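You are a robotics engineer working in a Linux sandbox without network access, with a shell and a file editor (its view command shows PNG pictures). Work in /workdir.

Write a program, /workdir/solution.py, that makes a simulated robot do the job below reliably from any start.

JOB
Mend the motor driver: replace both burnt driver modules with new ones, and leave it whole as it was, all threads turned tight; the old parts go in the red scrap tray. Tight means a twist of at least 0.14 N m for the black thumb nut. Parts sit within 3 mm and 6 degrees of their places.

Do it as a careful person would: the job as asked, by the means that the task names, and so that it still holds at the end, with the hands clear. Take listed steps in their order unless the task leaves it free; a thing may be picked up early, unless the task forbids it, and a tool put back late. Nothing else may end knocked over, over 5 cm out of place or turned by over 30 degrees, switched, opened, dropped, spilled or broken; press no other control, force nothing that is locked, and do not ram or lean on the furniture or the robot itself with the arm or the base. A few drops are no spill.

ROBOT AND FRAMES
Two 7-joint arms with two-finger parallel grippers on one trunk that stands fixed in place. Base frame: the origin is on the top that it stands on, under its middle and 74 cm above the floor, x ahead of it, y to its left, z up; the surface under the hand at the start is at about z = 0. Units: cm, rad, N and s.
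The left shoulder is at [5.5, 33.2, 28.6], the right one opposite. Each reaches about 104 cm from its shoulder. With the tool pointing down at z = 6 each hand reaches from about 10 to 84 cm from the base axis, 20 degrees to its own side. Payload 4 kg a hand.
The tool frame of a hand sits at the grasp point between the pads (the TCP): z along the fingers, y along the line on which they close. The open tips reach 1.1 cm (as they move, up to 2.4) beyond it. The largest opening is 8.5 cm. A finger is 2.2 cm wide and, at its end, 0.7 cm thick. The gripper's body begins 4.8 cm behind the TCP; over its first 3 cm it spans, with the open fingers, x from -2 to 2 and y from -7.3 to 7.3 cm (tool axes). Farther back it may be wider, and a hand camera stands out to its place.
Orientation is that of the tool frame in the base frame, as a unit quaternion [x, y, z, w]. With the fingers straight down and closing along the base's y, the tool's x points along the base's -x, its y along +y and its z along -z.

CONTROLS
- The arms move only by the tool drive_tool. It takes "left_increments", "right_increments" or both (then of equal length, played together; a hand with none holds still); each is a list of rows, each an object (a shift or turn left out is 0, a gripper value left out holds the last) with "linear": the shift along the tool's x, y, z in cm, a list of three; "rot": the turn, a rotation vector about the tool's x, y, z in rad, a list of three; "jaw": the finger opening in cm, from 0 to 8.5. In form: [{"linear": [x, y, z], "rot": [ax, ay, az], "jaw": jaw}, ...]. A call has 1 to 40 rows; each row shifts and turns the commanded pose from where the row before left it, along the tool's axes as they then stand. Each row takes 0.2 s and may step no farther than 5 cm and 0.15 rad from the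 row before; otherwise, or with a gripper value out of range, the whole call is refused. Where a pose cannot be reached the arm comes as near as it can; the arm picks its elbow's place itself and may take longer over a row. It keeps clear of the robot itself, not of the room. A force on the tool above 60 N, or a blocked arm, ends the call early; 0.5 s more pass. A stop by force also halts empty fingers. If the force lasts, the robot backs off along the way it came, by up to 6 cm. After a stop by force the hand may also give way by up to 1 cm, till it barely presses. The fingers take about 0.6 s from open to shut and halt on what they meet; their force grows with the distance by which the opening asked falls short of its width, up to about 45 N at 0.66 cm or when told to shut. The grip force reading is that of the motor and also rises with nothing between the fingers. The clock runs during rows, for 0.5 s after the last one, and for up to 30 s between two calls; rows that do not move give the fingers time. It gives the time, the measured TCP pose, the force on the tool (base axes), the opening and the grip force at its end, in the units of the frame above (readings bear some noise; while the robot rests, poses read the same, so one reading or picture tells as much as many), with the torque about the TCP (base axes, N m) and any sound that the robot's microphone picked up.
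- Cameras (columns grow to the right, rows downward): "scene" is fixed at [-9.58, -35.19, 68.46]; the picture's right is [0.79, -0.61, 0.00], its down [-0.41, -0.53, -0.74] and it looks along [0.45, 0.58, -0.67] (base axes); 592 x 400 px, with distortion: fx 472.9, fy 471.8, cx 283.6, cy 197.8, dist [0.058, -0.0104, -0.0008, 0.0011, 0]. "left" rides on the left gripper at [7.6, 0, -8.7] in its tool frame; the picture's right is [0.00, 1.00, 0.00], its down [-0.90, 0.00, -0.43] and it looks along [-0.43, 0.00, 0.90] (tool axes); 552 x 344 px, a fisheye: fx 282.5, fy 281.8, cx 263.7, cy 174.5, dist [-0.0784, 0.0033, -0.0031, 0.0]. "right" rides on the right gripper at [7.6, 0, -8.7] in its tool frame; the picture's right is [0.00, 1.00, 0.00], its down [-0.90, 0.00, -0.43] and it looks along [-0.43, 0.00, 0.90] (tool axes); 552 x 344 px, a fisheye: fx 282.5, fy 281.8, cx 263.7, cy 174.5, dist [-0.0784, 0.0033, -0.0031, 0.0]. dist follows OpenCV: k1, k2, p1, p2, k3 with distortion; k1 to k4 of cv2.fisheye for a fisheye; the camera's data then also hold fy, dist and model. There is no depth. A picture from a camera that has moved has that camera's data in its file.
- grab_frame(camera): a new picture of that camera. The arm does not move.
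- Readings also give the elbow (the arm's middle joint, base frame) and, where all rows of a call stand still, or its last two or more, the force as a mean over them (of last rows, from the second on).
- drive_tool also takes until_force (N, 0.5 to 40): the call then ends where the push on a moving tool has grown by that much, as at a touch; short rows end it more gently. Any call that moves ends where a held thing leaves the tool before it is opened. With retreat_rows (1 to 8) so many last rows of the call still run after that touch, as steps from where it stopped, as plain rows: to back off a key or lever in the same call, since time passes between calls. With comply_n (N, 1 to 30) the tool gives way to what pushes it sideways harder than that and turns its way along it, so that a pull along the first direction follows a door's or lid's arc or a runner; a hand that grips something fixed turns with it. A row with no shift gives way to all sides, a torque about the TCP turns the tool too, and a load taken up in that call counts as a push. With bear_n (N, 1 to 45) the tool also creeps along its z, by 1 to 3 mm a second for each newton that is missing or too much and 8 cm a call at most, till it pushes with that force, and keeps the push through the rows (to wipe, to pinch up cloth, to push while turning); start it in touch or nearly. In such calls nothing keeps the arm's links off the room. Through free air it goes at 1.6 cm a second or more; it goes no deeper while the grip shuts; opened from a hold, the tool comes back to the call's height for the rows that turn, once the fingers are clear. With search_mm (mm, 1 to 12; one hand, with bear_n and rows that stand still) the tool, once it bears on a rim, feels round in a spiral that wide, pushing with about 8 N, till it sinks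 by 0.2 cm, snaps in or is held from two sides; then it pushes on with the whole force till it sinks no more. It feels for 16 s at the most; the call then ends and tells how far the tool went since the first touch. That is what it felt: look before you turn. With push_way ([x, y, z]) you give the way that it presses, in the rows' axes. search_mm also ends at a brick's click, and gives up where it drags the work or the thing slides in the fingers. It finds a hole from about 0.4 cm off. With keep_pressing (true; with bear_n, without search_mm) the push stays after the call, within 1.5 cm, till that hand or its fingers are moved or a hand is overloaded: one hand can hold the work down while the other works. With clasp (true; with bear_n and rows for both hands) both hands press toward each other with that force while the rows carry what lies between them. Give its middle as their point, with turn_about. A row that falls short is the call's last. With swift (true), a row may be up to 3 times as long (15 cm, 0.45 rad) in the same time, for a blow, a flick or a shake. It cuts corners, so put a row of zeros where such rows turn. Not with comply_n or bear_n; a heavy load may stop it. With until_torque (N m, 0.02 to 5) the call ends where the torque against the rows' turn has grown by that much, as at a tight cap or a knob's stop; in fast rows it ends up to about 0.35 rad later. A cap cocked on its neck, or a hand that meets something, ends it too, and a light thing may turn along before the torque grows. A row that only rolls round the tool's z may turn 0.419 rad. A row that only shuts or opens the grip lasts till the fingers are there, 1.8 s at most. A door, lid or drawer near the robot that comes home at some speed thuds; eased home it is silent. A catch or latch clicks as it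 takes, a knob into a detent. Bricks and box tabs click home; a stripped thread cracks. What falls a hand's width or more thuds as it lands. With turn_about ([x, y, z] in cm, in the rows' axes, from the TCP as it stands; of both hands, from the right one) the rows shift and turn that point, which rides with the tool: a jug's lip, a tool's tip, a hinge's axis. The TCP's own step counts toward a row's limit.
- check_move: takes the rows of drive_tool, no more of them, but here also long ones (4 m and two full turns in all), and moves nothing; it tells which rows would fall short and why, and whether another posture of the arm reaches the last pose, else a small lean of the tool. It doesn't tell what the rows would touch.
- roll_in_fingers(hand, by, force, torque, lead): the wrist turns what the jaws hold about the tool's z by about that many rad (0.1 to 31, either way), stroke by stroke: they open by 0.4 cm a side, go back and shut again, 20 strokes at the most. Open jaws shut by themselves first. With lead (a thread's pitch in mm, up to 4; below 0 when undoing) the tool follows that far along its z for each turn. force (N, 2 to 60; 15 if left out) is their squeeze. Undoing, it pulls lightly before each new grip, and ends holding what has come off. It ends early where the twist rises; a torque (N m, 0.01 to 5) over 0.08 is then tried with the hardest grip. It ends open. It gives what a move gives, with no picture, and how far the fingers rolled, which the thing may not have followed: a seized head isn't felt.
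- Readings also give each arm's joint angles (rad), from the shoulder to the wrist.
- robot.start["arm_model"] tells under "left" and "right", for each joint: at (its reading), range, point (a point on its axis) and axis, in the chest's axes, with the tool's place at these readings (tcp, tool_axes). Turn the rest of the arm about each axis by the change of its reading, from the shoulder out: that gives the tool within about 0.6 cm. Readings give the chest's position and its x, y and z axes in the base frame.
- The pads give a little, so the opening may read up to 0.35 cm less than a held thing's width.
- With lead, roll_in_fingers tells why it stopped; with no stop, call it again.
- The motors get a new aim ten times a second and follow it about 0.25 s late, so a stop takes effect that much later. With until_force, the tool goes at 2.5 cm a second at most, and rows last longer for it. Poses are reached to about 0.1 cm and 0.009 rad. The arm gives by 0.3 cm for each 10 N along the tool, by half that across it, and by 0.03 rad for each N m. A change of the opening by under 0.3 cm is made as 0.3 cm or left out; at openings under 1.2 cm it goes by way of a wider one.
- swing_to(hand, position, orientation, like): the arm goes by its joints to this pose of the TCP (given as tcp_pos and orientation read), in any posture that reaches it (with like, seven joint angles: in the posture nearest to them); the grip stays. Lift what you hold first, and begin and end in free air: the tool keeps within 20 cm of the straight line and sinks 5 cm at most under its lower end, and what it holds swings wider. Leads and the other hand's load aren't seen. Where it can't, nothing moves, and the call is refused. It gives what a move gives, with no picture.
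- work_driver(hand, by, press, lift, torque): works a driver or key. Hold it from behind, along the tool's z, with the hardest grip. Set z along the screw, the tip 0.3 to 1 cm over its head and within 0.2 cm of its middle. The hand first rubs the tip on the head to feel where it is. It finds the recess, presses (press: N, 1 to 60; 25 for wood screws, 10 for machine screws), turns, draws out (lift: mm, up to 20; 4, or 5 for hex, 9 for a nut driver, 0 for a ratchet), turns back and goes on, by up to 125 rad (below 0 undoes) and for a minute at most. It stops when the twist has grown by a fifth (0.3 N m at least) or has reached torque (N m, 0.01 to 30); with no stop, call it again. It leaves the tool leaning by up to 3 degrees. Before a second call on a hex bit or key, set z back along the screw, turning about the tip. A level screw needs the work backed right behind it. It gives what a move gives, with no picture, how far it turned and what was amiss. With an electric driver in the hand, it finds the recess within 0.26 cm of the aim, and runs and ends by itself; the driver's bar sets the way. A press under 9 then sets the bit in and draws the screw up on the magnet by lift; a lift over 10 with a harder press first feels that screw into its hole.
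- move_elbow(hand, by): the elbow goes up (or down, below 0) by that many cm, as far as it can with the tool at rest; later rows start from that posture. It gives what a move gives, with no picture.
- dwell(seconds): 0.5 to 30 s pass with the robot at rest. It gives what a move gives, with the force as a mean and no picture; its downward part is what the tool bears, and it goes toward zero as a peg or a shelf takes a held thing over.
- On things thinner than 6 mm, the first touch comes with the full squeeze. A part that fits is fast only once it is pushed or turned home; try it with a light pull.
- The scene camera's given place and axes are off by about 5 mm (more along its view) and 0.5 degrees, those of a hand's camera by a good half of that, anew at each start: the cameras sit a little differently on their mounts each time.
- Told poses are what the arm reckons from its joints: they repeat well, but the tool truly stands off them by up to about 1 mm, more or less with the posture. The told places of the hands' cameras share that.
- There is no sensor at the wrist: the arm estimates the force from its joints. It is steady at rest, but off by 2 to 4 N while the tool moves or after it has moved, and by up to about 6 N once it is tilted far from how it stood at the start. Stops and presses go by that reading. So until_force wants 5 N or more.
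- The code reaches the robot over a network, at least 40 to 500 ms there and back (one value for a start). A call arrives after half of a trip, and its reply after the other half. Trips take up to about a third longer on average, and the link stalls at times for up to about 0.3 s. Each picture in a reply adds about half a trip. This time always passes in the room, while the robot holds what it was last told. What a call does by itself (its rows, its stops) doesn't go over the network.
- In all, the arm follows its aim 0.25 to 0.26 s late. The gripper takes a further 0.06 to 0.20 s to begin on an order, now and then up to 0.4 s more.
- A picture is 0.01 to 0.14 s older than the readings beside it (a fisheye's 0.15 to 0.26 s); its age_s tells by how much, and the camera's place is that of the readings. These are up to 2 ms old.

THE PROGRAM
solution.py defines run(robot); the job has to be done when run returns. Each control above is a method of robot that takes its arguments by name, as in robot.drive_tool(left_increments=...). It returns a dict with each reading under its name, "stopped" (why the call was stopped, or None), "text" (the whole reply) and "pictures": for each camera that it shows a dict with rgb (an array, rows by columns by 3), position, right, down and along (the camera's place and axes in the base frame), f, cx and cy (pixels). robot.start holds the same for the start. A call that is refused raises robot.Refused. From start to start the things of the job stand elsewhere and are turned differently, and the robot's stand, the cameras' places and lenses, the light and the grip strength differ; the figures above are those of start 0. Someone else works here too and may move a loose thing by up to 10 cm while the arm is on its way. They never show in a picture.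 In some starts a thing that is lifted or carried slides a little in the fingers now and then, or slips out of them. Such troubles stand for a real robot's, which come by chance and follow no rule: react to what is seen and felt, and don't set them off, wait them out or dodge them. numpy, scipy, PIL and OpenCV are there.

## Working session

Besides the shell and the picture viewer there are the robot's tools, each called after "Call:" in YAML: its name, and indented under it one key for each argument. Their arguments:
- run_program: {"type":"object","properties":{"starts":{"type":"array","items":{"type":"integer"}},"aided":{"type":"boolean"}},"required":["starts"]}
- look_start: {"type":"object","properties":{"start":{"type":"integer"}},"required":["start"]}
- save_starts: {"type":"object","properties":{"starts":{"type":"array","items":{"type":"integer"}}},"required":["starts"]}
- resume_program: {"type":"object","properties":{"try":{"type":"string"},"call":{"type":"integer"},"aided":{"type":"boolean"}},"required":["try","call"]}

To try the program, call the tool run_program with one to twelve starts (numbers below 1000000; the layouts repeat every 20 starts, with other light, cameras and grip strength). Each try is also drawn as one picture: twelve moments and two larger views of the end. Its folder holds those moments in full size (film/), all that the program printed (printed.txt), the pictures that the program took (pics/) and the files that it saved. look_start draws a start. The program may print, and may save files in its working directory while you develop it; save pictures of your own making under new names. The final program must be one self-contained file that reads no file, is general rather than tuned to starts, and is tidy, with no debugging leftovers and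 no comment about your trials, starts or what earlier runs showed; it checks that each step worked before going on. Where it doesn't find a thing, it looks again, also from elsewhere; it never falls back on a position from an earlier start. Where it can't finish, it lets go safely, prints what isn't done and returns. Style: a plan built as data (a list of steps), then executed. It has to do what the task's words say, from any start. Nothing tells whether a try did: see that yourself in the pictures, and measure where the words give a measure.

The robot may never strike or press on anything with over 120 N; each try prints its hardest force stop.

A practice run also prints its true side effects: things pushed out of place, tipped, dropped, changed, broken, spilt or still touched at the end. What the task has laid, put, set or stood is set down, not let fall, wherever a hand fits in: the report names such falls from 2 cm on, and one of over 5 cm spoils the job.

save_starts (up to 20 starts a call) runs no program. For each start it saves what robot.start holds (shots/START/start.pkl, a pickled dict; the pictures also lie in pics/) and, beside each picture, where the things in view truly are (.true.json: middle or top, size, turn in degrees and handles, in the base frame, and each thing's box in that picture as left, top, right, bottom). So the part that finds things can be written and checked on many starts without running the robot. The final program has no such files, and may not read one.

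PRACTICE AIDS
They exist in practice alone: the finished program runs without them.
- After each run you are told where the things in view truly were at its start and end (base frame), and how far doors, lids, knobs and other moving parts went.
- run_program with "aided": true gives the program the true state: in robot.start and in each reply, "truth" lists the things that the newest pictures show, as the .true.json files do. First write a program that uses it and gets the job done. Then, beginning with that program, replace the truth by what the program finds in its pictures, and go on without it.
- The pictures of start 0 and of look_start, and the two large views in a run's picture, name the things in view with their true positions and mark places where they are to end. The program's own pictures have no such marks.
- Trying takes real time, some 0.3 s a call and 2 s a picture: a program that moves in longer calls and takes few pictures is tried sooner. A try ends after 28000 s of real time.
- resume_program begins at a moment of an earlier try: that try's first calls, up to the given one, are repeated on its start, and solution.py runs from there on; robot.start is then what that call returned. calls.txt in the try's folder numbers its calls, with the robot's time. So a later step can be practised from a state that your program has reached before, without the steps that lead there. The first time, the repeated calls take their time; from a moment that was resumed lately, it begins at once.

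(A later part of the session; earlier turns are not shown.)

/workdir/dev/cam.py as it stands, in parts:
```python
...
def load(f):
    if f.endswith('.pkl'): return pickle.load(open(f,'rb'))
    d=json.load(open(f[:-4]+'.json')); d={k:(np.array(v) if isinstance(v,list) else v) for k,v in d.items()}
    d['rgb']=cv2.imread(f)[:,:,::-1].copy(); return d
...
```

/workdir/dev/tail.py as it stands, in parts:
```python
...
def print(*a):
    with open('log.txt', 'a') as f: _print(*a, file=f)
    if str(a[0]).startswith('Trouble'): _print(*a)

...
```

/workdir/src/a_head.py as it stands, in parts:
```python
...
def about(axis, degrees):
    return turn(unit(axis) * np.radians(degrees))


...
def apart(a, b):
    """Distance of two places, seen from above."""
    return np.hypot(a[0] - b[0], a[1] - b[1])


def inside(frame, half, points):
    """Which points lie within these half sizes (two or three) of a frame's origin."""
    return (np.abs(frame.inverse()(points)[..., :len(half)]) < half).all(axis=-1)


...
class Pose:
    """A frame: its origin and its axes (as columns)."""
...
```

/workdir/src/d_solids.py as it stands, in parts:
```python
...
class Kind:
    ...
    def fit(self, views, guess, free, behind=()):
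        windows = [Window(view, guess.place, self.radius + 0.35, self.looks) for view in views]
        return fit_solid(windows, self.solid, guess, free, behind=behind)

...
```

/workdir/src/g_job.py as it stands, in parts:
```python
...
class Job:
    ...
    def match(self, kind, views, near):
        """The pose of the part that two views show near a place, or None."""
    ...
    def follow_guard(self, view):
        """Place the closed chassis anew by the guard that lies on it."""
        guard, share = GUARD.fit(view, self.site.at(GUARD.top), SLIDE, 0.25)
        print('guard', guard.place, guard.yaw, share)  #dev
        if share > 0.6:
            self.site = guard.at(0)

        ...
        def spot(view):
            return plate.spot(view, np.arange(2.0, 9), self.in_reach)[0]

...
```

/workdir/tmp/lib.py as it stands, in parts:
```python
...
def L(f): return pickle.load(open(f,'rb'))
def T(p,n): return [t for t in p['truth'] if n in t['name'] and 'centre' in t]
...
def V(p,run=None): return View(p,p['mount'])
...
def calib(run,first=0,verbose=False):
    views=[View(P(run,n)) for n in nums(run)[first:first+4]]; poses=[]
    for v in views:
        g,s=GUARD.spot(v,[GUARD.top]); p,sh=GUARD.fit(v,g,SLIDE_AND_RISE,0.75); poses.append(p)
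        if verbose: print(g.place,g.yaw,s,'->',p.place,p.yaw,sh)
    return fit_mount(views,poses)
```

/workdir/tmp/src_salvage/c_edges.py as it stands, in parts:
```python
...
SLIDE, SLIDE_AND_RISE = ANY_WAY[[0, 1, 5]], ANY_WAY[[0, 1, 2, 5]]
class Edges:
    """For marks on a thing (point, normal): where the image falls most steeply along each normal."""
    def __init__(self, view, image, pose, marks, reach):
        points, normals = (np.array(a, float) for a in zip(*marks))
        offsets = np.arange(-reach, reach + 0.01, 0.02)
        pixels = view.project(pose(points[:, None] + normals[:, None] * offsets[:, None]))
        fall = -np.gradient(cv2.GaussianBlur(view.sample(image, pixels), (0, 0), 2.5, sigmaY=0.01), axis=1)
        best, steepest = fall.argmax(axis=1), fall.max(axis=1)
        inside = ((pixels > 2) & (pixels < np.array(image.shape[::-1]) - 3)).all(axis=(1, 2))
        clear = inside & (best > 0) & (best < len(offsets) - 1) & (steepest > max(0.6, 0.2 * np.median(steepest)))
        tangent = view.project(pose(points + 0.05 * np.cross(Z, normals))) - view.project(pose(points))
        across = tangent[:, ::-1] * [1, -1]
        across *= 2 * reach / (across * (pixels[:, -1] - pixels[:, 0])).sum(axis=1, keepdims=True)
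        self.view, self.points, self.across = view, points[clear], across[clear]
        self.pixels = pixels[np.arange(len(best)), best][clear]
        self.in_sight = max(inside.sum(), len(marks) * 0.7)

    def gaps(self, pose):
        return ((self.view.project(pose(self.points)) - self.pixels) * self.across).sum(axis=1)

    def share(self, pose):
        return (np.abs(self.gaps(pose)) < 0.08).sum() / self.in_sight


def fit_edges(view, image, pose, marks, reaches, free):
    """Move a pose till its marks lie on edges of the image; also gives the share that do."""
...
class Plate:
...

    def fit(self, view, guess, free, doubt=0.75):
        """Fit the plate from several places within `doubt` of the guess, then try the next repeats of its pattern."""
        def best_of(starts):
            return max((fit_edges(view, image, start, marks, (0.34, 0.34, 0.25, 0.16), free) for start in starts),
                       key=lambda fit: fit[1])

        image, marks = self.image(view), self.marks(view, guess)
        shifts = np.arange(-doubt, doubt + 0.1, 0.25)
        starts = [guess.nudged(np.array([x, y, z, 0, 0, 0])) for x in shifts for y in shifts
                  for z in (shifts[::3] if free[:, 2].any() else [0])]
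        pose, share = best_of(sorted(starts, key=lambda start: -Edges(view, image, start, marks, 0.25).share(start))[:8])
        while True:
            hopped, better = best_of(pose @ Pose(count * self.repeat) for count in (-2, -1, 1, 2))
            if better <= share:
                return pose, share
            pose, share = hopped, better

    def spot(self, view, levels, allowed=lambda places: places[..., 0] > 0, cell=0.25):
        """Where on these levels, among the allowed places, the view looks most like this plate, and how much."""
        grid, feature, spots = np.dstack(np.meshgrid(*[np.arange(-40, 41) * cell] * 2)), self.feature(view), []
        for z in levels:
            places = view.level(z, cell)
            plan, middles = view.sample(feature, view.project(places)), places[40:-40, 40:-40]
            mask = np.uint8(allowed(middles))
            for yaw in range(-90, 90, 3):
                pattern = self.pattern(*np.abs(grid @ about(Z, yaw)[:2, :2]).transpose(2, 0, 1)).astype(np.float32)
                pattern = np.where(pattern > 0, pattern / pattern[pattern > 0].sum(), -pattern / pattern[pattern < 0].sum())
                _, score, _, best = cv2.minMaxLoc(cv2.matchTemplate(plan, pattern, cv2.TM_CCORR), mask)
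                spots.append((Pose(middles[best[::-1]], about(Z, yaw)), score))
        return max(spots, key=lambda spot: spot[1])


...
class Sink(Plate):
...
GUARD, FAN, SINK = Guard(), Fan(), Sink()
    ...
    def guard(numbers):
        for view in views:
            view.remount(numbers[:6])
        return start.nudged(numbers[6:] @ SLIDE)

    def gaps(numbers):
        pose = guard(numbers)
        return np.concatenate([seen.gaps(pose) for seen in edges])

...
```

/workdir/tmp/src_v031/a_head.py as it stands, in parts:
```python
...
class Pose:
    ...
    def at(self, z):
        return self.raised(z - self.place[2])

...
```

```bash
cd /workdir && sed -n 400,750p src/g_job.py
```

```text
                return
            on_end = max(on_end, arm.tool.place[2])
            arm.shift(Z * 0.6)
        arm.rise(CARRY)
        arm.travel(Pose(self.board([*NUT_SPOTS[end], CARRY]), arm.aim.axes))
        raise Trouble('the nut does not go onto its stud')

    def holds_fast(self):
        """Turn on with the hardest grip till a twist of about twice the one needed is felt, or slips the fingers."""
        arm, twists, narrowest = self.left, [], np.inf
        arm.jaw(0)
        for _ in range(16):
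            narrowest = min(narrowest, arm.width)
            arm.drive([{'rot': [0, 0, 0.08]}, {}])
            twists.append(arm.reading('ft_torque')[2])
            print('  twist', twists[-1], arm.width)  #dev
            if sum(twists[-5:]) / 5 > 0.27 or arm.width > narrowest + 0.1:
                return True
        return False

    def tighten(self, end):
        arm = self.left
        for _ in range(5):
            if self.screw(6):
                self.wind(-0.5)
                arm.glide(Pose(self.site([0, end * STUD_Y, 10.1]), arm.aim.axes))
                if self.holds_fast():
                    arm.jaw(3.0)
                    return
        raise Trouble('the nut does not get tight')

    def put_on_nut(self, end):
        if end not in self.nuts:
            self.take_off_nut(end)
        self.start_nut(end)
        if not self.screw(2):
            self.spin(7, 1)
        self.tighten(end)
        high = self.feel_stud(end)
        if high is None or high > 0.22:
            raise Trouble('the nut is not down on the guard')

    # ------------------------------------------------------------ plates

    def above_plate(self, pose):
        hovers = [pose.at(max(CRUISE, pose.place[2] + 4)) @ Pose([0, 0, 0], down(yaw)) for yaw in (90, 270)]
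        return hovers[0] if self.left.strain(hovers[0]) < 2.6 else hovers[1]

    def find_plate(self, plate):
        """The pose of a plate: it is looked for where it should be, then all over the bench."""
        def spot(view):
            return plate.spot(view, np.arange(2.0, 9), self.in_reach)[0]

        def fits(view, guess):
            yield plate.fit(view, guess, SLIDE_AND_RISE)
            guess = spot(view)
            for lean in (0, 20, -20):
                yield plate.fit(view, guess @ Pose(0 * X, about(Y, lean)), ANY_WAY)

        self.left.jaw(8.5)
        overviews = self.left.views(self.over(x, y, 20) for x, y in [(0, 0), *LOOKOUTS])
        for guess in chain([self.plates[plate.name]], map(spot, overviews)):
            self.left.travel(self.off_the_shelf(self.above_plate(Pose(guess.place, about(Z, guess.yaw)))))
            for pose, share in fits(self.left.look(), guess):
                print(plate.name, pose.place, pose.yaw, pose.tilt, share)  #dev
                if share > 0.85:
                    level = min((plate.top, plate.piled), key=lambda z: abs(z - pose.place[2]))
                    self.plates[plate.name] = pose.at(level) if abs(level - pose.place[2]) < 0.2 else pose
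                    return self.plates[plate.name]
        raise Trouble(f'the {plate.name} was not found')

    def lift_plate(self, plate, pose):
        """Lift a plate by its sides till it clears the studs; gives its pose in the tool."""
        arm = self.left
        grip = pose @ Pose(Z * (TIP + 0.1 - plate.thickness), down(90 if arm.aim.axes[:, 0] @ pose.axes[:, 1] < 0 else 270))
        self.take(arm, grip, 5.6, 4.4)
        arm.rise(STUD_TOP + 1.7 + TIP + 0.1, 1.0)
        return grip.inverse() @ pose

    def carry_plate(self, plate, held, goal):
        """Carry a plate over its goal; gives its pose in the tool as it is then seen."""
        arm = self.left
        arm.glide((goal @ held.inverse()).at(arm.aim.place[2]), 2.0)
        view = arm.look()
        for free in (SLIDE_AND_RISE, ANY_WAY):
            pose, share = plate.fit(view, arm.tool @ held, free)
            print('in hand', held.place, (arm.tool.inverse() @ pose).place, pose.yaw, pose.tilt, share)  #dev
            if share > 0.7:
                return arm.tool.inverse() @ pose
        return held

    def take_off_plate(self, plate):
        arm, goal = self.left, self.board @ Pose([*PILE, plate.piled])
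        pose = self.find_plate(plate)
        if apart(pose.place, goal.place) > 1 or pose.tilt > 5:
            held = self.carry_plate(plate, self.lift_plate(plate, pose), goal)
            self.plates[plate.name] = goal
            self.set_down(arm, goal @ held.inverse())
            arm.rise(CRUISE)
            if apart(self.find_plate(plate).place, goal.place) > 1:
                raise Trouble(f'the {plate.name} does not lie where it was put')

    def sits_on_studs(self, plate, pose):
        return apart(pose.place, self.site.place) < 0.4 and abs(pose.place[2] - plate.top) < 0.25 and pose.tilt < 3

    def put_on_plate(self, plate):
        arm = self.left
        pose = self.find_plate(plate)
        if not self.sits_on_studs(plate, pose):
            held = self.carry_plate(plate, self.lift_plate(plate, pose), self.site)
            for offset in FEELING:
                goal = self.site @ Pose(offset[[1, 0, 2]] + Z * plate.top) @ held.inverse()
                above = goal.raised(STUD_TOP + 0.8 + plate.thickness - plate.top)
                arm.rise(above.place[2], 1.0)
                arm.glide(above, 0.5)
                arm.glide(goal.raised(-0.15), 0.3, until_force=8)
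                print('plate down', offset, arm.tool.place[2] - goal.place[2])  #dev
                if arm.tool.place[2] < goal.place[2] + 0.4:
                    break
            else:
                arm.rise(above.place[2] + 1, 1.0)
                arm.glide((pose @ held.inverse()).at(arm.aim.place[2]), 2.0)
                raise Trouble(f'the {plate.name} does not go onto the studs')
            arm.jaw(5.6)
            self.plates[plate.name] = self.site.at(plate.top)
            arm.rise(CRUISE)
            pose = self.find_plate(plate)
            if not self.sits_on_studs(plate, pose):
                raise Trouble(f'the {plate.name} does not sit flat on the studs')
        self.site = Pose(flat(pose.place), about(Z, pose.yaw))

    # ------------------------------------------------------------ modules

    def seats(self):
        return [seat(y) for y in self.sound]

    def measure_chassis(self):
        """Place the open chassis anew by the sound modules in it."""
        for x, yaw in ((-2, 180), (-4, 180), (0, 150), (0, 210)):
            self.left.travel(self.over(x, 0, CRUISE + 0.5, yaw))
            view = self.left.look()
            windows = [Window(view, self.site(each.place), 1.7, module_looks) for each in self.seats()]
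            site, wrong = fit_solid(windows, NEW.solid, self.site, SLIDE, self.seats())
            print('site', site.place, site.yaw, wrong)  #dev
            if wrong < 0.35:
                self.site = site
                return view
        raise Trouble('the modules in the chassis could not be measured')

    def find_burnt(self):
        """A sound module carries a pale blue pad."""
        self.left.jaw(5.6)
        for x in (-2, -4, 0):
            self.left.travel(self.over(x, 0, CRUISE + 0.5))
            view = self.left.look()
            pads = np.array([[(0.2 + dx, y + dy, PAD_TOP) for dx in (-0.4, 0.4) for dy in (-0.4, 0.4)] for y in SOCKETS])
            blue = view.sample(view.rgb, view.project(self.site(pads)))[..., 2].mean(axis=1)
            print('pads', blue)  #dev
            self.burnt = [y for y, level in zip(SOCKETS, blue) if level < 0.5 * blue.max()]
            self.sound = [y for y in SOCKETS if y not in self.burnt]
            if len(self.burnt) == 2:
                return
        raise Trouble('two burnt modules do not show')

    def find_tray(self, arm):
        """Place the scrap tray; gives the view that showed it."""
        last = [self.site.inverse()(self.tray.place)[:2] - (3, 0)] if self.tray else []
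        for x, y in last + [(1, -17), (1, -26), (-6, -17), (4, -8), (-8, -28)]:
            arm.travel(self.over(x, y, 16), -20 if arm is self.left else -5)
            view = arm.look()
            for pose, length, width, _ in view.patches(module_looks(view.rgb)[..., 0] > 0.5, 2.9):
                if 10 < length < 14.5 and 8 < width < 12:
                    print('tray', pose.place, pose.yaw, length, width)  #dev
                    self.tray = pose.at(0)
                    return view
        raise Trouble('the scrap tray was not found')

    def pull(self, y):
        """One hand holds the chassis down by the next module inward while the other pulls; gives the puller."""
        side = int(np.sign(y))
        puller, holder = (self.left, self.right) if side > 0 else (self.right, self.left)
        self.measure_chassis()
        yaw = {self.left: 270, self.right: 90}
        hold = about(Y, 8) @ about(X, 37 * side) @ down(yaw[holder])
        hold = self.site @ Pose([0.2, y - 3.3 * side, PAD_TOP], hold) @ Pose([-FINGER_HALF, 0, -TIP - 0.05])
        grip = self.site @ Pose([0, y, 2.45], about(X, -12 * side) @ down(yaw[puller])) @ Pose([0, 0, -TIP])
        self.left.travel(self.over(0, 12, 14, 270))
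        self.right.travel(self.over(0, -22, 16, 90), -5)
        holder.jaw(0)
        holder.travel(hold.raised(7), -5)
        holder.shift(-Z * 6.6)
        holder.drive([{}] * 3, bear_n=30, push_way=(-hold.axes[2]).tolist(), keep_pressing=True)
        puller.travel(Pose(grip.place + [0, 2 * side, 7], grip.axes), -10)
        self.take(puller, grip, 3.8, 2.8)
        puller.shift(Z * 2.0, 0.15)
        puller.look()  #dev
        self.pulled.append(y)
        puller.shift(np.array([0, side, 6.5]))
        puller.shift(np.array([0, 6.0 * side, 0]))
        holder.shift(Z * 8)
        holder.aim = holder.tool
        if holder is self.right:
            self.park_right()
        else:
            holder.travel(self.over(0, 12, 14, 270))
        return puller

    def count_scrap(self):
        """How many modules lie in the tray, by the dark area in it."""
        view = self.find_tray(self.left)
        inside = np.dstack([*np.meshgrid(np.arange(-3.9, 4, 0.1), np.arange(-4.9, 5, 0.1)), np.full((99, 79), 2.5)])
        r, g, _ = cv2.split(view.sample(view.rgb, view.project(self.tray(inside))))
        area = (r - g < 0.35 * np.median(r - g)).sum() * 0.01
        print('scrap', area)  #dev
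        return round(area / 5.2)

    def scrap_burnt(self, index):
        y = self.burnt[index]
        if y not in self.pulled:
            arm = self.pull(y)
        elif self.count_scrap() > index:
            return
        else:
            arm, self.others = self.left, list(self.nuts.values())
            part = self.find(BURNT, self.hint)
            (grip, _), hold = max(((self.plan_grip(BURNT, part, hold, upright), hold)
                                   for hold, upright in self.ways_to_hold(part, BURNT.holds)), key=lambda plan: plan[0][1])
            self.pick(BURNT, part, hold, grip)
            arm.rise(CARRY)
        self.find_tray(arm)
        place = self.scrap = max(self.tray([[0, 2, CRUISE], [0, -2, CRUISE]]), key=lambda place: apart(place, self.scrap))
        tool = min((Pose(place, self.tray.axes @ down(yaw)) for yaw in (90, 270)), key=arm.strain)
        arm.travel(tool)
        self.hint = place
        self.set_down(arm, tool.at(5.2))
        arm.rise(CRUISE)
        if arm is self.right:
            self.park_right()
        if self.count_scrap() <= index:
            raise Trouble('the burnt module is not in the tray')

    def stands_in_socket(self, y):
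        """Tells whether a new module stands in a socket, home or not."""
        pose, wrong = NEW.fit([self.measure_chassis()], (self.site @ seat(y)).raised(0.3), SLIDE_AND_RISE,
                              [self.site @ each for each in self.seats()])
        off = (self.site @ seat(y)).inverse() @ pose
        print('in socket', off.place, off.yaw, wrong)  #dev
        return wrong < 0.35 and apart(off.place, 0 * X) < 0.5 and -0.5 < off.place[2] < 1.4 and abs(off.yaw) < 8

    def insert(self, y):
        """Fetch a new module and stand it in a socket."""
        arm = self.left
        held = self.fetch(NEW, self.hint)
        home = self.site @ seat(y) @ held.inverse()
        arm.rise(CARRY)
        arm.travel(home.at(CARRY), -10)
        arm.glide(home.raised(2.2))
        arm.look()  #dev
        arm.glide(home.raised(1.0), 0.25, until_force=6)
        arm.drive([{}] * 2, bear_n=15, search_mm=3)
        print('depth', arm.tool.place - home.place)  #dev
        arm.jaw(3.8)
        arm.shift(Z * 7)
        arm.aim = arm.tool
        self.hint = home(held.place)

    def press_home(self, y):
        """Press on a module's pad with the shut fingers; tells whether it sank to its seat."""
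        arm = self.left
        arm.jaw(0)
        for x, force in ((-0.1, 40), (-0.4, 45), (0.2, 45)):
            press = self.over(x, y, PAD_TOP + TIP + 1.3, 90)
            arm.travel(press.at(CRUISE), -10)
            arm.glide(press)
            arm.drive([{}] * 8, bear_n=force)
            high = arm.tool.place[2] - PAD_TOP - TIP
            print('pressed', self.site.inverse()(arm.tool.place), high, arm.reply.get('heard'))  #dev
            arm.shift(Z * 7)
            arm.aim = arm.tool
            if high < 0.11:
                break
        arm.jaw(5.6)
        return high < 0.11

    def fit_new(self, index):
        y = self.burnt[index]
        if not (self.stands_in_socket(y) and self.press_home(y)):
            self.insert(y)
            if not (self.stands_in_socket(y) and self.press_home(y)):
                raise Trouble('the new module is not home in its socket')
        self.sound.append(y)
        self.measure_chassis()

    def withdraw(self):
        self.left.travel(self.over(-2, 6, 18))
        self.left.look()  #dev


PLAN = [
    ('find the driver', Job.find_driver),
    ('clear the way', Job.clear_the_way),
    ('measure the driver', Job.calibrate),
    ('take off the right nut', Job.take_off_nut, -1),
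    ('take off the left nut', Job.take_off_nut, 1),
    ('take off the fan guard', Job.take_off_plate, GUARD),
    ('take off the fan block', Job.take_off_plate, FAN),
    ('take off the heat sink', Job.take_off_plate, SINK),
    ('find the burnt modules', Job.find_burnt),
    ('scrap the first burnt module', Job.scrap_burnt, 0),
    ('fit the first new module', Job.fit_new, 0),
    ('scrap the second burnt module', Job.scrap_burnt, 1),
    ('fit the second new module', Job.fit_new, 1),
    ('put on the heat sink', Job.put_on_plate, SINK),
    ('put on the fan block', Job.put_on_plate, FAN),
    ('put on the fan guard', Job.put_on_plate, GUARD),
    ('screw on the left nut', Job.put_on_nut, 1),
    ('screw on the right nut', Job.put_on_nut, -1),
    ('withdraw', Job.withdraw),
]
TRIES = 4


def perform(job, name, action, *arguments):
    """Do one step, beginning it anew after a mishap; tells whether it got done."""
    job.hint = None
    for _ in range(TRIES):
        try:
            action(job, *arguments)
            return True
        except (Trouble, job.robot.Refused) as trouble:
            print(f'Trouble with "{name}": {trouble}')
        try:
            job.let_go()
        except (Trouble, job.robot.Refused) as trouble:
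            print(f'Trouble with letting go: {trouble}')
    return False


def run(robot):
    job = Job(robot)
    for number, step in enumerate(PLAN):
        if not perform(job, *step):
            print('Not done: ' + '; '.join(name for name, *_ in PLAN[number:]))
            return
    print('The driver is mended.')
```

```bash
cd /workdir && cat tmp/lib.py && cat tmp/t50.py && ls runs | tail -30 && ls runs/032* | head -30
```

```text
import pickle,json,sys,glob,os
exec(''.join(open(f).read() for f in sorted(glob.glob('/workdir/src/[a-g]_*.py'))))
np.set_printoptions(suppress=True,precision=3,linewidth=200)
def L(f): return pickle.load(open(f,'rb'))
def T(p,n): return [t for t in p['truth'] if n in t['name'] and 'centre' in t]
WHITE=L('/workdir/tmp/white.pkl')
def V(p,run=None): return View(p,p['mount'])
from PIL import Image
def P(run,n,cam='left'):
    b=f'/workdir/runs/{run}/pics/{int(n):03d}_{cam}'
    p=json.load(open(b+'.json')); p['rgb']=np.array(Image.open(b+'.png').convert('RGB')); return p
def nums(run): return sorted(int(os.path.basename(f).split('_')[0]) for f in glob.glob(f'/workdir/runs/{run}/pics/*_left.png'))[1:]
def calib(run,first=0,verbose=False):
    views=[View(P(run,n)) for n in nums(run)[first:first+4]]; poses=[]
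    for v in views:
        g,s=GUARD.spot(v,[GUARD.top]); p,sh=GUARD.fit(v,g,SLIDE_AND_RISE,0.75); poses.append(p)
        if verbose: print(g.place,g.yaw,s,'->',p.place,p.yaw,sh)
    return fit_mount(views,poses)
exec(open('tmp/lib.py').read())
m,g,s=calib('032_start44',0,True); print(m,g.place,g.yaw,s)
for n in (160,164,192,200,208):
    v=View(P('032_start44',n),m)
    for free in (SLIDE_AND_RISE,ANY_WAY):
        p,sh=SINK.fit(v,g.at(SINK.top),free,0.75); print(n,p.place,p.yaw,p.tilt,sh)
for f in (0,4):
    m,g,s=calib('032_start51',f,True); print(m,g.place,g.yaw,s)
030_start1
030_start12
030_start15
030_start17
030_start2
030_start3
030_start4
030_start9
031_start11
031_start21
031_start22
031_start23
031_start25
031_start26
031_start27
031_start4
032_start40
032_start41
032_start42
032_start43
032_start44
032_start45
032_start46
032_start47
032_start48
032_start49
032_start50
032_start51
033_start0
034_start0
runs/032_start40:
calls.txt
film
film.png
pics
printed.txt
solution.py

runs/032_start41:
calls.txt
film
film.png
pics
printed.txt
solution.py

runs/032_start42:
calls.txt
film
film.png
pics
printed.txt
solution.py

runs/032_start43:
calls.txt
film
film.png
pics
printed.txt
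```

```bash
cd /workdir && cat tmp/mat.sh; cat dev/tail.py
```

```text
python3 tmp/t33.py NUT $(cd runs; ls -d 027_* 029_* | grep -v start4$) > tmp/o1.txt; python3 - <<'F'
import re,numpy as np
rows=[]
for l in open('/workdir/tmp/o1.txt'):
    m=re.search(r'\[(.*?)\] low (\S+) tilt (\d+)/(\d+).*wrong \[(.*?)\]',l)
    if not m or m[3]!=m[4]: print(l[:160].strip()); continue
    rows.append([*map(float,m[1].split()),float(m[5].split()[-1])])
r=np.array(rows); np.set_printoptions(precision=3,suppress=True); print(len(r),r.mean(0),r.std(0),r.max(0),r.min(0))
F


# ---- development wrapper
import pickle, base64, traceback
np.set_printoptions(suppress=True, precision=3, linewidth=220)
_print = print
def print(*a):
    with open('log.txt', 'a') as f: _print(*a, file=f)
    if str(a[0]).startswith('Trouble'): _print(*a)

class Spy:
    def __init__(s, robot, n):
        s.r, s.start, s.Refused, s.n, s.step = robot, robot.start, robot.Refused, n, ''
        s.pending = s.inside = False
        s.rng = np.random.default_rng(int(abs(robot.start['left_tcp_pos'][0] * 100 + robot.start['right_tcp_pos'][1] * 1e4)) + SEED)
        s.drops = set(s.rng.choice(DROPS[0], DROPS[1], replace=False)) if DROPS else ()
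    def __getattr__(s, name):
        def call(**kw):
            h = kw.get('hand') or kw.get('camera') or ('left' if 'left_increments' in kw else 'right')
            arm = getattr(s.job, h)
            if s.pending and arm.holds and name in ('swing_to', 'drive_tool') and len(kw) in (1, 4) and not s.inside:
                rows = kw.get(h + '_increments') or []
                way = np.linalg.norm(np.array(kw['position']) - arm.tool.place) if name == 'swing_to' else sum(np.linalg.norm(r.get('linear', 0)) for r in rows)
                if way > 1.5 and s.rng.random() < 0.15 + way / 30:
                    s.pending, s.inside = False, True
                    if name == 'swing_to':
                        keep = arm.holds; arm.shift((np.array(kw['position']) - arm.tool.place) * s.rng.random())
                    else:
                        s.drive_tool(**{h + '_increments': rows[:1 + s.rng.integers(len(rows))]})
                    s.drive_tool(**{h + '_increments': [{'jaw': arm.holds + 0.7}]})
                    res = s.drive_tool(**{h + '_increments': [{'jaw': max(0, arm.holds - 1)}]})
                    print('DROP', s.step, res[h + '_tcp_pos'], res.get('heard')); s.inside = False
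                    return res
            s.n += 1
            res = getattr(s.r, name)(**kw)
            if name == 'grab_frame':
                pic = dict(res['pictures'][h]); arm = getattr(s.job, h)
                pic.update(tcp=arm.tool.place, R=arm.tool.axes, truth=res.get('truth'), width=arm.width, mount=arm.mount, step=s.step)
                if s.job.site is not None: pic['site'] = (s.job.site.place, s.job.site.axes)
                pickle.dump(pic, open(f'p{s.n:03d}.pkl', 'wb')); print(f'   {s.n} picture {h}')
                return res
            rows = kw.get(h + '_increments')
            what = f"{len(rows)} rows {rows[0] if len(rows) == 1 and 'jaw' in rows[0] else ''}" if rows else ''
            opt = {k: v for k, v in kw.items() if not k.endswith('increments') and k not in ('hand', 'position', 'orientation', 'like', 'push_way')}
            print(f"   {s.n} {h[0]} {name[:5]} {what} {opt or ''} -> {res[h + '_tcp_pos']} F {res[h + '_ft_force']} w {res[h + '_grip_width']} q7 {res[h + '_joint angles'][6]:.2f} el {np.round(res[h + '_elbow'])} t {res['t']} {res.get('heard') or ''} {res.get('fingers rolled') or ''} {(res['stopped'] or '')[:200]}")
            return res
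        return call

def run(robot):
    first, calls = 0, 0
    if STATE:
        saved = pickle.loads(base64.b64decode(STATE)); first, calls = saved['next'], saved['calls']
        robot.start.setdefault('arm_model', saved['arm_model'])
    spy = Spy(robot, calls); job = Job(spy); spy.job = job
    pack = lambda v: ('pose', v.place, v.axes) if isinstance(v, Pose) else {k: pack(x) for k, x in v.items()} if isinstance(v, dict) else v
    unpack = lambda v: Pose(*v[1:]) if isinstance(v, tuple) and len(v) == 3 and isinstance(v[0], str) else {k: unpack(x) for k, x in v.items()} if isinstance(v, dict) else v
    if STATE:
        vars(job).update(unpack(saved['job'])); job.left.mount = saved['mount']
    for number, (name, action, *arguments) in list(enumerate(PLAN))[first:LAST]:
        print(f'== {number} {name} (after call {spy.n})'); spy.step = name; spy.pending = number in spy.drops
        try:
            if not perform(job, name, action, *arguments):
                print('FAILED', number, name); _print('FAILED', number, name); return
        except Exception as e:
            print('FAILED', traceback.format_exc()); _print('FAILED', number, name, repr(e))
            return
        pickle.dump(dict(next=number + 1, calls=spy.n, arm_model=robot.start['arm_model'], mount=job.left.mount,
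                         job=pack({k: v for k, v in vars(job).items() if k not in ('robot', 'left', 'right')})), open(f'state{number + 1}.pkl', 'wb'))
    print('ALL DONE'); _print('ALL DONE')
```

```bash
cd /workdir && cat > tmp/t60.py <<'F'
exec(open('tmp/lib.py').read())
import re
rng=np.random.default_rng(0)
rows=[]
for run in sys.argv[1:]:
    lines=open(f'runs/{run}/log.txt').read().splitlines()
    for a,b in zip(lines,lines[1:]):
        m=re.match(r'\s+(\d+) picture left',a)
        if m and b.startswith('guard '):
            p=L(f'runs/{run}/p{int(m[1]):03d}.pkl'); v=V(p)
            old=np.array(re.search(r'\[(.*?)\]',b)[1].split(),float)
            site=Pose(*p['site'])
            pose,share=GUARD.fit(v,site.at(GUARD.top),SLIDE,0.25)
            image,marks=GUARD.image(v),GUARD.marks(v,pose)
            base=Pose(old,pose.axes)
            hops=[fit_edges(v,image,base@Pose(c*GUARD.repeat),marks,(0.34,0.34,0.25,0.16),SLIDE)[1] for c in (-2,-1,0,1,2)]
            print(run,m[1],p['step'][:22].ljust(22),np.round(pose.place-old,2),round(share,2),np.round(hops,2),'<<<<' if apart(pose.place,old)>0.1 else '')
F
ls runs/031_start21 | head -5; time python3 tmp/t60.py $(cd runs; ls -d 030_* 031_*) > tmp/o60.txt; wc -l tmp/o60.txt; grep -c '<<<<' tmp/o60.txt; head -40 tmp/o60.txt; grep '<<<<' tmp/o60.txt
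```

```text
calls.txt
film
film.png
log.txt
p011.pkl
41 tmp/o60.txt
13
030_start1 26 take off the right nut [-0.    0.72  0.  ] 0.96 [0.85 0.89 0.95 0.96 0.92] <<<<
030_start1 97 take off the left nut  [ 0. -0.  0.] 0.85 [0.72 0.76 0.85 0.81 0.79] 
030_start12 37 take off the right nut [-0.   -1.44  0.  ] 0.89 [0.89 0.89 0.88 0.86 0.82] <<<<
030_start12 68 take off the left nut  [ 0. -0.  0.] 0.9 [0.77 0.81 0.9  0.84 0.8 ] 
030_start15 23 take off the right nut [0.   0.72 0.  ] 0.95 [0.84 0.89 0.95 0.95 0.92] <<<<
030_start17 26 take off the right nut [-0.   -0.71  0.  ] 0.94 [0.85 0.94 0.91 0.86 0.82] <<<<
030_start17 116 take off the left nut  [ 0. -0.  0.] 0.37 [0.32 0.32 0.39 0.32 0.29] 
030_start17 125 take off the left nut  [ 0. -0.  0.] 0.37 [0.35 0.33 0.35 0.33 0.38] 
030_start17 134 take off the left nut  [-0.01  0.71  0.  ] 0.38 [0.32 0.31 0.34 0.34 0.38] <<<<
030_start17 143 take off the left nut  [ 0.01 -1.41  0.  ] 0.35 [0.35 0.31 0.34 0.37 0.35] <<<<
030_start2 18 take off the right nut [ 0. -0.  0.] 0.95 [0.84 0.9  0.95 0.87 0.83] 
030_start3 22 take off the right nut [0.   0.72 0.  ] 0.95 [0.87 0.89 0.95 0.96 0.92] <<<<
030_start3 75 take off the left nut  [-0. -0.  0.] 0.85 [0.71 0.76 0.85 0.81 0.79] 
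030_start4 21 take off the right nut [ 0. -0.  0.] 0.91 [0.84 0.9  0.92 0.87 0.82] 
030_start4 73 take off the left nut  [0. 0. 0.] 0.61 [0.49 0.5  0.59 0.49 0.5 ] 
030_start9 30 take off the right nut [ 0. -0.  0.] 0.95 [0.86 0.89 0.95 0.88 0.91] 
030_start9 213 take off the left nut  [ 0. -0.  0.] 0.18 [0.13 0.12 0.13 0.16 0.13] 
030_start9 224 take off the left nut  [-0.2   1.27  0.  ] 0.19 [0.16 0.14 0.11 0.16 0.16] <<<<
030_start9 235 take off the left nut  [-0.26 -1.52  0.  ] 0.18 [0.18 0.14 0.13 0.17 0.15] <<<<
030_start9 246 take off the left nut  [-0.08  0.74  0.  ] 0.19 [0.19 0.14 0.13 0.18 0.19] <<<<
031_start11 26 take off the right nut [0. 0. 0.] 0.95 [0.84 0.88 0.95 0.88 0.91] 
031_start11 61 take off the left nut  [ 0. -0.  0.] 0.87 [0.75 0.77 0.87 0.82 0.79] 
031_start11 429 screw on the left nut  [-0.  0.  0.] 0.93 [0.7  0.76 0.93 0.82 0.79] 
031_start11 473 screw on the left nut  [ 0. -0.  0.] 0.92 [0.73 0.76 0.92 0.78 0.7 ] 
031_start11 514 screw on the left nut  [-0. -0.  0.] 0.87 [0.73 0.76 0.87 0.83 0.81] 
031_start11 534 screw on the right nut [-0. -0.  0.] 0.89 [0.73 0.78 0.89 0.76 0.73] 
031_start11 579 screw on the right nut [ 0. -0.  0.] 0.9 [0.82 0.85 0.89 0.84 0.85] 
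031_start21 20 take off the right nut [-0.  0.  0.] 0.95 [0.85 0.9  0.95 0.88 0.91] 
031_start21 55 take off the left nut  [-0.  0.  0.] 0.87 [0.73 0.76 0.87 0.83 0.79] 
031_start22 20 take off the right nut [ 0. -0.  0.] 0.95 [0.84 0.89 0.95 0.88 0.91] 
031_start22 55 take off the left nut  [-0. -0.  0.] 0.82 [0.72 0.72 0.82 0.77 0.78] 
031_start23 40 take off the right nut [ 0.   -0.72  0.  ] 0.89 [0.89 0.89 0.89 0.86 0.82] <<<<
031_start23 75 take off the left nut  [-0. -0.  0.] 0.86 [0.71 0.76 0.86 0.81 0.79] 
031_start25 26 take off the right nut [0. 0. 0.] 0.95 [0.84 0.88 0.95 0.89 0.91] 
031_start25 61 take off the left nut  [ 0. -0.  0.] 0.85 [0.73 0.75 0.85 0.81 0.79] 
031_start26 25 take off the right nut [-0.   -0.72  0.  ] 0.93 [0.85 0.93 0.89 0.86 0.83] <<<<
031_start26 60 take off the left nut  [0. 0. 0.] 0.87 [0.74 0.76 0.87 0.83 0.79] 
031_start27 21 take off the right nut [-0.  0.  0.] 0.94 [0.85 0.88 0.94 0.88 0.91] 
031_start27 56 take off the left nut  [-0. -0.  0.] 0.85 [0.73 0.75 0.85 0.81 0.79] 
031_start4 21 take off the right nut [ 0.   -0.72  0.  ] 0.91 [0.84 0.91 0.9  0.86 0.9 ] <<<<
030_start1 26 take off the right nut [-0.    0.72  0.  ] 0.96 [0.85 0.89 0.95 0.96 0.92] <<<<
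030_start12 37 take off the right nut [-0.   -1.44  0.  ] 0.89 [0.89 0.89 0.88 0.86 0.82] <<<<
030_start15 23 take off the right nut [0.   0.72 0.  ] 0.95 [0.84 0.89 0.95 0.95 0.92] <<<<
030_start17 26 take off the right nut [-0.   -0.71  0.  ] 0.94 [0.85 0.94 0.91 0.86 0.82] <<<<
030_start17 134 take off the left nut  [-0.01  0.71  0.  ] 0.38 [0.32 0.31 0.34 0.34 0.38] <<<<
030_start17 143 take off the left nut  [ 0.01 -1.41  0.  ] 0.35 [0.35 0.31 0.34 0.37 0.35] <<<<
030_start3 22 take off the right nut [0.   0.72 0.  ] 0.95 [0.87 0.89 0.95 0.96 0.92] <<<<
030_start9 224 take off the left nut  [-0.2   1.27  0.  ] 0.19 [0.16 0.14 0.11 0.16 0.16] <<<<
030_start9 235 take off the left nut  [-0.26 -1.52  0.  ] 0.18 [0.18 0.14 0.13 0.17 0.15] <<<<
030_start9 246 take off the left nut  [-0.08  0.74  0.  ] 0.19 [0.19 0.14 0.13 0.18 0.19] <<<<
031_start23 40 take off the right nut [ 0.   -0.72  0.  ] 0.89 [0.89 0.89 0.89 0.86 0.82] <<<<
031_start26 25 take off the right nut [-0.   -0.72  0.  ] 0.93 [0.85 0.93 0.89 0.86 0.83] <<<<
031_start4 21 take off the right nut [ 0.   -0.72  0.  ] 0.91 [0.84 0.91 0.9  0.86 0.9 ] <<<<
real	0m16.302s
user	0m16.105s
sys	0m0.139s
```

```bash
cd /workdir && python3 - <<'F'
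import re
p='src/c_edges.py'; s=open(p).read()
old=s[s.index("    def fit(self, view, guess, free, doubt=0.75):"):s.index("    def spot(self, view, levels")]
new='''    def best_fit(self, view, starts, free):
        image, marks = self.image(view), self.marks(view, starts[0])
        starts = sorted(starts, key=lambda start: -Edges(view, image, start, marks, 0.25).share(start))
        return max((fit_edges(view, image, start, marks, (0.34, 0.34, 0.25, 0.16), free) for start in starts[:8]),
                   key=lambda fit: fit[1])

    def fit_near(self, view, guess, free, doubt):
        """Fit the plate, beginning at several places within `doubt` of the guess."""
        shifts = np.arange(-doubt, doubt + 0.1, 0.25)
        rises = shifts[::3] if free[:, 2].any() else [0]
        return self.best_fit(view, [Pose(guess.place + by, guess.axes) for by in product(shifts, shifts, rises)], free)

    def fit(self, view, guess, free):
        """Fit a plate that shows whole; its pattern repeats, so the next repeats are tried too."""
        pose, share = self.fit_near(view, guess, free, 0.75)
        while True:
            hopped, better = self.best_fit(view, [pose @ Pose(count * self.repeat) for count in (-2, -1, 1, 2)], free)
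            if better < share + 0.02:
                return pose, share
            pose, share = hopped, better

'''
s=s.replace(old,new)
s=s.replace('''        inside = ((pixels > 2) & (pixels < np.array(image.shape[::-1]) - 3)).all(axis=(1, 2))
        clear = inside &''','''        shown = ((pixels > 2) & (pixels < np.array(image.shape[::-1]) - 3)).all(axis=(1, 2))
        clear = shown &''').replace("max(inside.sum(), len(marks) * 0.7)","max(shown.sum(), len(marks) * 0.7)")
open(p,'w').write(s)
p='src/g_job.py'; s=open(p).read()
s=s.replace("GUARD.fit(view, self.site.at(GUARD.top), SLIDE, 0.25)","GUARD.fit_near(view, self.site.at(GUARD.top), SLIDE, 0.25)")
s=s.replace("        inside = np.dstack([*np.meshgrid","        floor = np.dstack([*np.meshgrid").replace("self.tray(inside)","self.tray(floor)")
open(p,'w').write(s)
F
sed -i 's/GUARD.fit(v,g,SLIDE_AND_RISE,0.75)/GUARD.fit(v,g,SLIDE_AND_RISE)/' tmp/lib.py
grep -n "in hand\|^fan\|^heat" runs/031_start11/log.txt | head -30; python3 - <<'F'
import pickle
p=pickle.load(open('/workdir/runs/031_start11/p026.pkl','rb')); print(p.keys()); print(p['truth'])
F
```

```text
110:fan guard [33.482 11.922  7.508] 0.7388036325251562 0.0 0.9922480620155039
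127:fan guard [33.433 11.904  7.525] 0.6201828870956441 0.0 0.9961240310077519
135:in hand [0.  0.  1.5] [0.059 0.088 1.496] 0.33077335896183196 0.16208114283314115 0.9922480620155039
143:fan guard [42.834 14.019  1.933] 0.11198501732822695 0.0 1.0
148:fan block [33.439 11.887  6.561] 0.6607863595468186 0.0 1.0
156:in hand [0.  0.  1.2] [-0.02   0.103  1.226] 0.14020051525032348 0.2562717631668287 1.0
164:fan block [42.877 13.998  3.032] 0.1533782854104364 0.0 1.0
169:heat sink [33.45  11.938  5.4  ] 0.632104678863923 0.0 0.9653179190751445
177:in hand [0.  0.  0.6] [0.029 0.084 0.548] 0.11867093285615835 0.16208065644663397 0.9411764705882353
185:heat sink [42.854 14.041  4.891] 0.1638660769791322 0.0 0.976878612716763
419:heat sink [42.848 14.046  4.86 ] 0.1578163723445098 0.0 0.9826589595375722
436:heat sink [42.76  13.993  4.875] 0.29554244536511065 0.0 0.9826589595375722
444:in hand [0.  0.  0.6] [-0.018  0.032  0.661] 0.22963592353599527 0.16208065644663394 0.8959537572254336
453:heat sink [33.454 11.891  5.386] 0.20066807493542213 0.0 0.9826589595375722
458:fan block [42.741 13.97   3.018] -0.1595164142952671 0.0 1.0
476:fan block [42.252 13.418  3.198] -2.6830513310654824 0.0 0.4166666666666667
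477:fan block [33.442 11.979  6.595] 0.20826645867674357 0.0 1.0
482:fan guard [42.813 14.006  1.908] 0.14589189430817895 0.0 1.0
490:in hand [0.  0.  1.5] [-0.053  0.031  1.698] 0.2933427818700458 0.1146083694865507 0.9883720930232558
499:fan guard [33.403 11.98   7.497] 0.25013590186408396 0.0 0.9961240310077519
dict_keys(['position', 'right', 'down', 'along', 'f', 'cx', 'cy', 'fy', 'dist', 'model', 'age_s', 'rgb', 'tcp', 'R', 'truth', 'width', 'mount', 'step', 'site'])
[{'name': 'heat sink', 'centre': [33.5, 12.0, 4.5], 'size': [17.2, 4.4, 1.8], 'yaw': -90.0, 'tilt': 0, 'foot_top_z': [3.6, 5.4]}, {'name': 'fan block', 'centre': [33.5, 12.0, 6.0], 'size': [17.2, 4.4, 1.2], 'yaw': -90.0, 'tilt': 0, 'foot_top_z': [5.4, 6.6]}, {'name': 'yellow fan guard', 'centre': [33.5, 12.0, 7.1], 'size': [17.2, 4.4, 0.9], 'yaw': -90.0, 'tilt': 0, 'foot_top_z': [6.6, 7.5]}, {'name': 'red driver module', 'centre': [20.3, -1.9, 0.8], 'size': [2.1, 2.8, 1.7], 'yaw': -46.0, 'tilt': 0, 'foot_top_z': [0.0, 1.7]}, {'name': 'red driver module', 'centre': [21.9, -11.4, 1.8], 'size': [2.1, 2.8, 1.7], 'yaw': -43.0, 'tilt': 0, 'foot_top_z': [1.0, 2.7]}, {'name': 'black thumb nut', 'centre': [33.5, 19.8, 8.2], 'size': [1.9, 1.9, 1.4], 'yaw': -90.0, 'tilt': 0, 'foot_top_z': [7.5, 8.9]}, {'name': 'black thumb nut', 'centre': [33.5, 4.2, 8.2], 'size': [1.9, 1.9, 1.4], 'yaw': -90.0, 'tilt': 0, 'foot_top_z': [7.5, 8.9]}, {'name': 'red scrap tray', 'top': [37.0, -6.5, 1.4], 'size': [10.4, 8.4], 'yaw': -90.0}, {'name': 'driver chassis', 'centre': [33.5, 12.0, 4.6], 'size': [18.0, 9.6, 7.3], 'yaw': -90.0, 'tilt': 0, 'foot_top_z': [1.0, 8.3]}, {'name': 'red scrap tray', 'centre': [37.0, -6.5, 2.1], 'size': [11.0, 9.0, 2.2], 'yaw': -90.0, 'tilt': 0, 'foot_top_z': [1.0, 3.2]}, {'name': 'repair fixture board',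 'centre': [33.5, 14.0, 1.0], 'size': [56.0, 24.0, 2.0], 'yaw': -90.0, 'tilt': 0, 'foot_top_z': [0.0, 2.0]}, {'name': 'servo box', 'centre': [23.5, -56.0, 1.7], 'size': [5.0, 7.5, 3.4], 'yaw': -87.0, 'tilt': 0, 'foot_top_z': [0.0, 3.4]}, {'name': 'yellow cloth', 'centre': [32.7, -30.8, 2.3], 'corners': [[26.9, -36.1, 2.7], [31.9, -39.6, 3.0], [41.7, -28.6, 0.9], [29.7, -21.2, 1.0]], 'top_z': 6.6, 'own_corners': [[42.0, -29.8, 0.1], [38.1, -36.1, 0.1], [27.2, -34.9, 0.1], [29.7, -21.2, 1.0]], 'lies_open': 0.22}, {'name': 'driver leaflet', 'centre': [58.7, 20.6, 13.3], 'size': [42.0, 19.3, 26.5], 'yaw': -92.0, 'tilt': 0, 'foot_top_z': [0.0, 26.5]}, {'name': 'carton leaflet', 'centre': [54.4, -70.0, 13.3], 'size': [42.0, 19.3, 26.5], 'yaw': -90.0, 'tilt': 0, 'foot_top_z': [0.0, 26.5]}]
```

```bash
cd /workdir && python3 - <<'F'
p='src/g_job.py'; s=open(p).read()
s=s.replace("""        if share > 0.6:
            self.site = guard.at(0)""","""        if share > 0.6 and apart(guard.place, self.site.place) < 0.5:
            self.site = guard.at(0)""")
open(p,'w').write(s)
F
cat > tmp/t61.py <<'F'
exec(open('tmp/lib.py').read())
import re
rng=np.random.default_rng(0)
PL={'fan guard':GUARD,'fan block':FAN,'heat sink':SINK}
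for run in sys.argv[1:]:
    lines=open(f'runs/{run}/log.txt').read().splitlines()
    for a,b in zip(lines,lines[1:]):
        m=re.match(r'\s+(\d+) picture left',a)
        if not m: continue
        if b[:9] in PL or b.startswith('in hand'):
            p=L(f'runs/{run}/p{int(m[1]):03d}.pkl'); v=V(p)
            vec=[np.array(x.split(),float) for x in re.findall(r'\[(.*?)\]',b)]
            yaw,tilt,share=map(float,b.split(']')[-1].split())
            if b.startswith('in hand'):
                plate=[q for n,q in PL.items() if n in p['step']][0]; place=Pose(p['tcp'],p['R'])(vec[1])
            else: plate=PL[b[:9]]; place=vec[0]
            if share<0.7: continue
            guess=Pose(place+rng.uniform(-.3,.3,3),about(Z,yaw+rng.uniform(-.5,.5)))
            pose,sh=plate.fit(v,guess,SLIDE_AND_RISE)
            print(run,m[1],b[:9],plate.name,np.round(pose.place-place,2),round(share,2),round(sh,2),'<<<<' if np.linalg.norm(pose.place-place)>0.12 else '',flush=True)
F
cat > tmp/t62.py <<'F'
exec(open('tmp/lib.py').read())
for run in sys.argv[1:]:
    m,g,s=calib(run); print(run,m,g.place,round(g.yaw,2),round(s,2),flush=True)
F
(python3 tmp/t61.py $(cd runs; ls -d 02[6-9]_* 030_* 031_*) > tmp/o61.txt &  python3 tmp/t62.py $(cd runs; ls -d 032_*) > tmp/o62.txt; wait); wc -l tmp/o61.txt; grep '<<<<' tmp/o61.txt; cat tmp/o62.txt
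```

```text
493 tmp/o61.txt
031_start4 91 fan guard fan guard [ 0.81  0.   -0.01] 1.0 0.61 <<<<
032_start40 [ 0.091  0.238 -0.471  0.002 -0.003  0.005] [33.523 17.042  7.5  ] -0.06 0.79
032_start41 [ 0.141 -0.23   0.276 -0.001 -0.003  0.002] [28.463  7.001  7.5  ] -0.04 0.82
032_start42 [ 0.188  0.024 -0.074 -0.001 -0.002  0.003] [33.508  7.036  7.5  ] -0.12 0.89
032_start43 [ 0.269 -0.097  0.446 -0.005 -0.005  0.   ] [28.574 17.052  7.5  ] -0.06 0.82
032_start44 [ 0.006  0.256  0.3   -0.003  0.001 -0.001] [33.367 12.031  7.5  ] -0.04 0.9
032_start45 [ 0.404 -0.44   0.317 -0.004  0.004 -0.002] [28.56  16.991  7.5  ] 0.1 0.83
032_start46 [-0.102  0.5    0.137  0.002  0.001  0.001] [33.438 11.98   7.5  ] 0.02 0.89
032_start47 [ 0.019 -0.091 -0.815 -0.003  0.002  0.001] [33.499 12.005  7.5  ] -0.12 0.9
032_start48 [-0.091 -0.2   -0.147 -0.004  0.     0.002] [33.47  12.027  7.5  ] 0.0 0.83
032_start49 [-0.079 -0.303  0.07   0.001 -0.004 -0.003] [28.536  1.955  7.5  ] -0.03 0.89
032_start50 [ 0.298  0.171  0.321 -0.002 -0.003 -0.005] [33.441 11.98   7.5  ] 0.13 0.9
032_start51 [ 0.209  0.092 -0.128  0.002 -0.003  0.003] [33.588 12.017  7.5  ] 0.04 0.9
```

```bash
cd /workdir && grep -n -A3 " 91 picture" runs/031_start4/log.txt; cat > tmp/t63.py <<'F'
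exec(open('tmp/lib.py').read())
p=L('runs/031_start4/p091.pkl'); v=V(p)
Image.fromarray(p['rgb']).resize((1104,688)).save('tmp/v63.png')
print(p['tcp'],T(p,'guard'))
import re
lines=open('runs/031_start4/log.txt').read().splitlines()
b=[b for a,b in zip(lines,lines[1:]) if ' 91 picture' in a][0]
place=np.array(re.findall(r'\[(.*?)\]',b)[0].split(),float); yaw=float(b.split(']')[-1].split()[0])
rng=np.random.default_rng(1)
for k in range(12):
    guess=Pose(place+rng.uniform(-.3,.3,3),about(Z,yaw+rng.uniform(-.5,.5)))
    pose,sh=GUARD.fit(v,guess,SLIDE_AND_RISE); print(guess.place-place,pose.place-place,sh)
F
python3 tmp/t63.py
```

```text
104:   91 picture left
105-fan guard [33.56  12.085  7.506] -0.13031105646400226 0.0 0.9961240310077519
106-   92 l drive 1 rows {'jaw': 5.6}  -> [33.49, 12.02, 11.57] F [1.6, 0.0, 1.2] w 5.6 q7 1.40 el [13. 16. 66.] t 353.5   
107-   93 l drive 1 rows   -> [33.59, 12.1, 11.24] F [1.2, -0.8, 1.6] w 5.6 q7 1.41 el [14. 16. 66.] t 354.4   
[33.46 12.   11.56] [{'name': 'yellow fan guard', 'centre': [33.5, 12.1, 7.1], 'size': [17.2, 4.4, 0.9], 'yaw': -90.0, 'tilt': 0, 'foot_top_z': [6.6, 7.5]}]
[ 0.007  0.27  -0.214] [-0.  0. -0.] 0.9961240310077519
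[-0.113 -0.046  0.197] [-0.001  0.001 -0.003] 0.9961240310077519
[ 0.03  -0.283  0.152] [ 0.     0.    -0.001] 0.9961240310077519
[-0.102  0.173 -0.118] [0. 0. 0.] 0.9961240310077519
[-0.22  -0.058 -0.178] [-0.     0.001 -0.002] 0.9961240310077519
[ 0.15  -0.132 -0.009] [-0.     0.    -0.001] 0.9961240310077519
[0.277 0.135 0.025] [-0.    -0.     0.002] 0.9961240310077519
[-0.204  0.282  0.01 ] [-0.001 -0.     0.002] 0.9961240310077519
[0.074 0.166 0.068] [-0.     0.001 -0.003] 0.9961240310077519
[-0.276  0.017 -0.024] [ 0.     0.001 -0.002] 0.9961240310077519
[0.085 0.212 0.056] [-0.    -0.     0.001] 0.9961240310077519
[0.204 0.006 0.007] [-0.     0.001 -0.003] 0.9961240310077519
```

```bash
cd /workdir && python3 - <<'F'
p='src/c_edges.py'; s=open(p).read()
s=s.replace("""    def share(self, pose):
        return (np.abs(self.gaps(pose)) < 0.08).sum() / self.in_sight""","""    def share(self, pose, within=0.08):
        return (np.abs(self.gaps(pose)) < within).sum() / self.in_sight""")
s=s.replace("marks, 0.25).share(start))","marks, 0.25).share(start, 0.17))")
open(p,'w').write(s)
F
sed -i 's/rng.uniform(-.3,.3,3)/rng.uniform(-.6,.6,3)/' tmp/t61.py
sed 's/^import re$/import re\nEdges.share=(lambda f: lambda s,p,w=0.08: f(s,p))(Edges.share)/' tmp/t61.py > tmp/t61old.py
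R=$(cd runs; ls -d 02[6-9]_* 030_* 031_*)
time (python3 tmp/t61.py $R > tmp/o61.txt &  python3 tmp/t61old.py $R > tmp/o61old.txt; wait); wc -l tmp/o61*.txt; echo new; grep '<<<<' tmp/o61.txt; echo old; grep '<<<<' tmp/o61old.txt
```

```text
  493 tmp/o61.txt
  493 tmp/o61old.txt
  986 total
new
old
real	2m54.470s
user	5m44.193s
sys	0m0.415s
```

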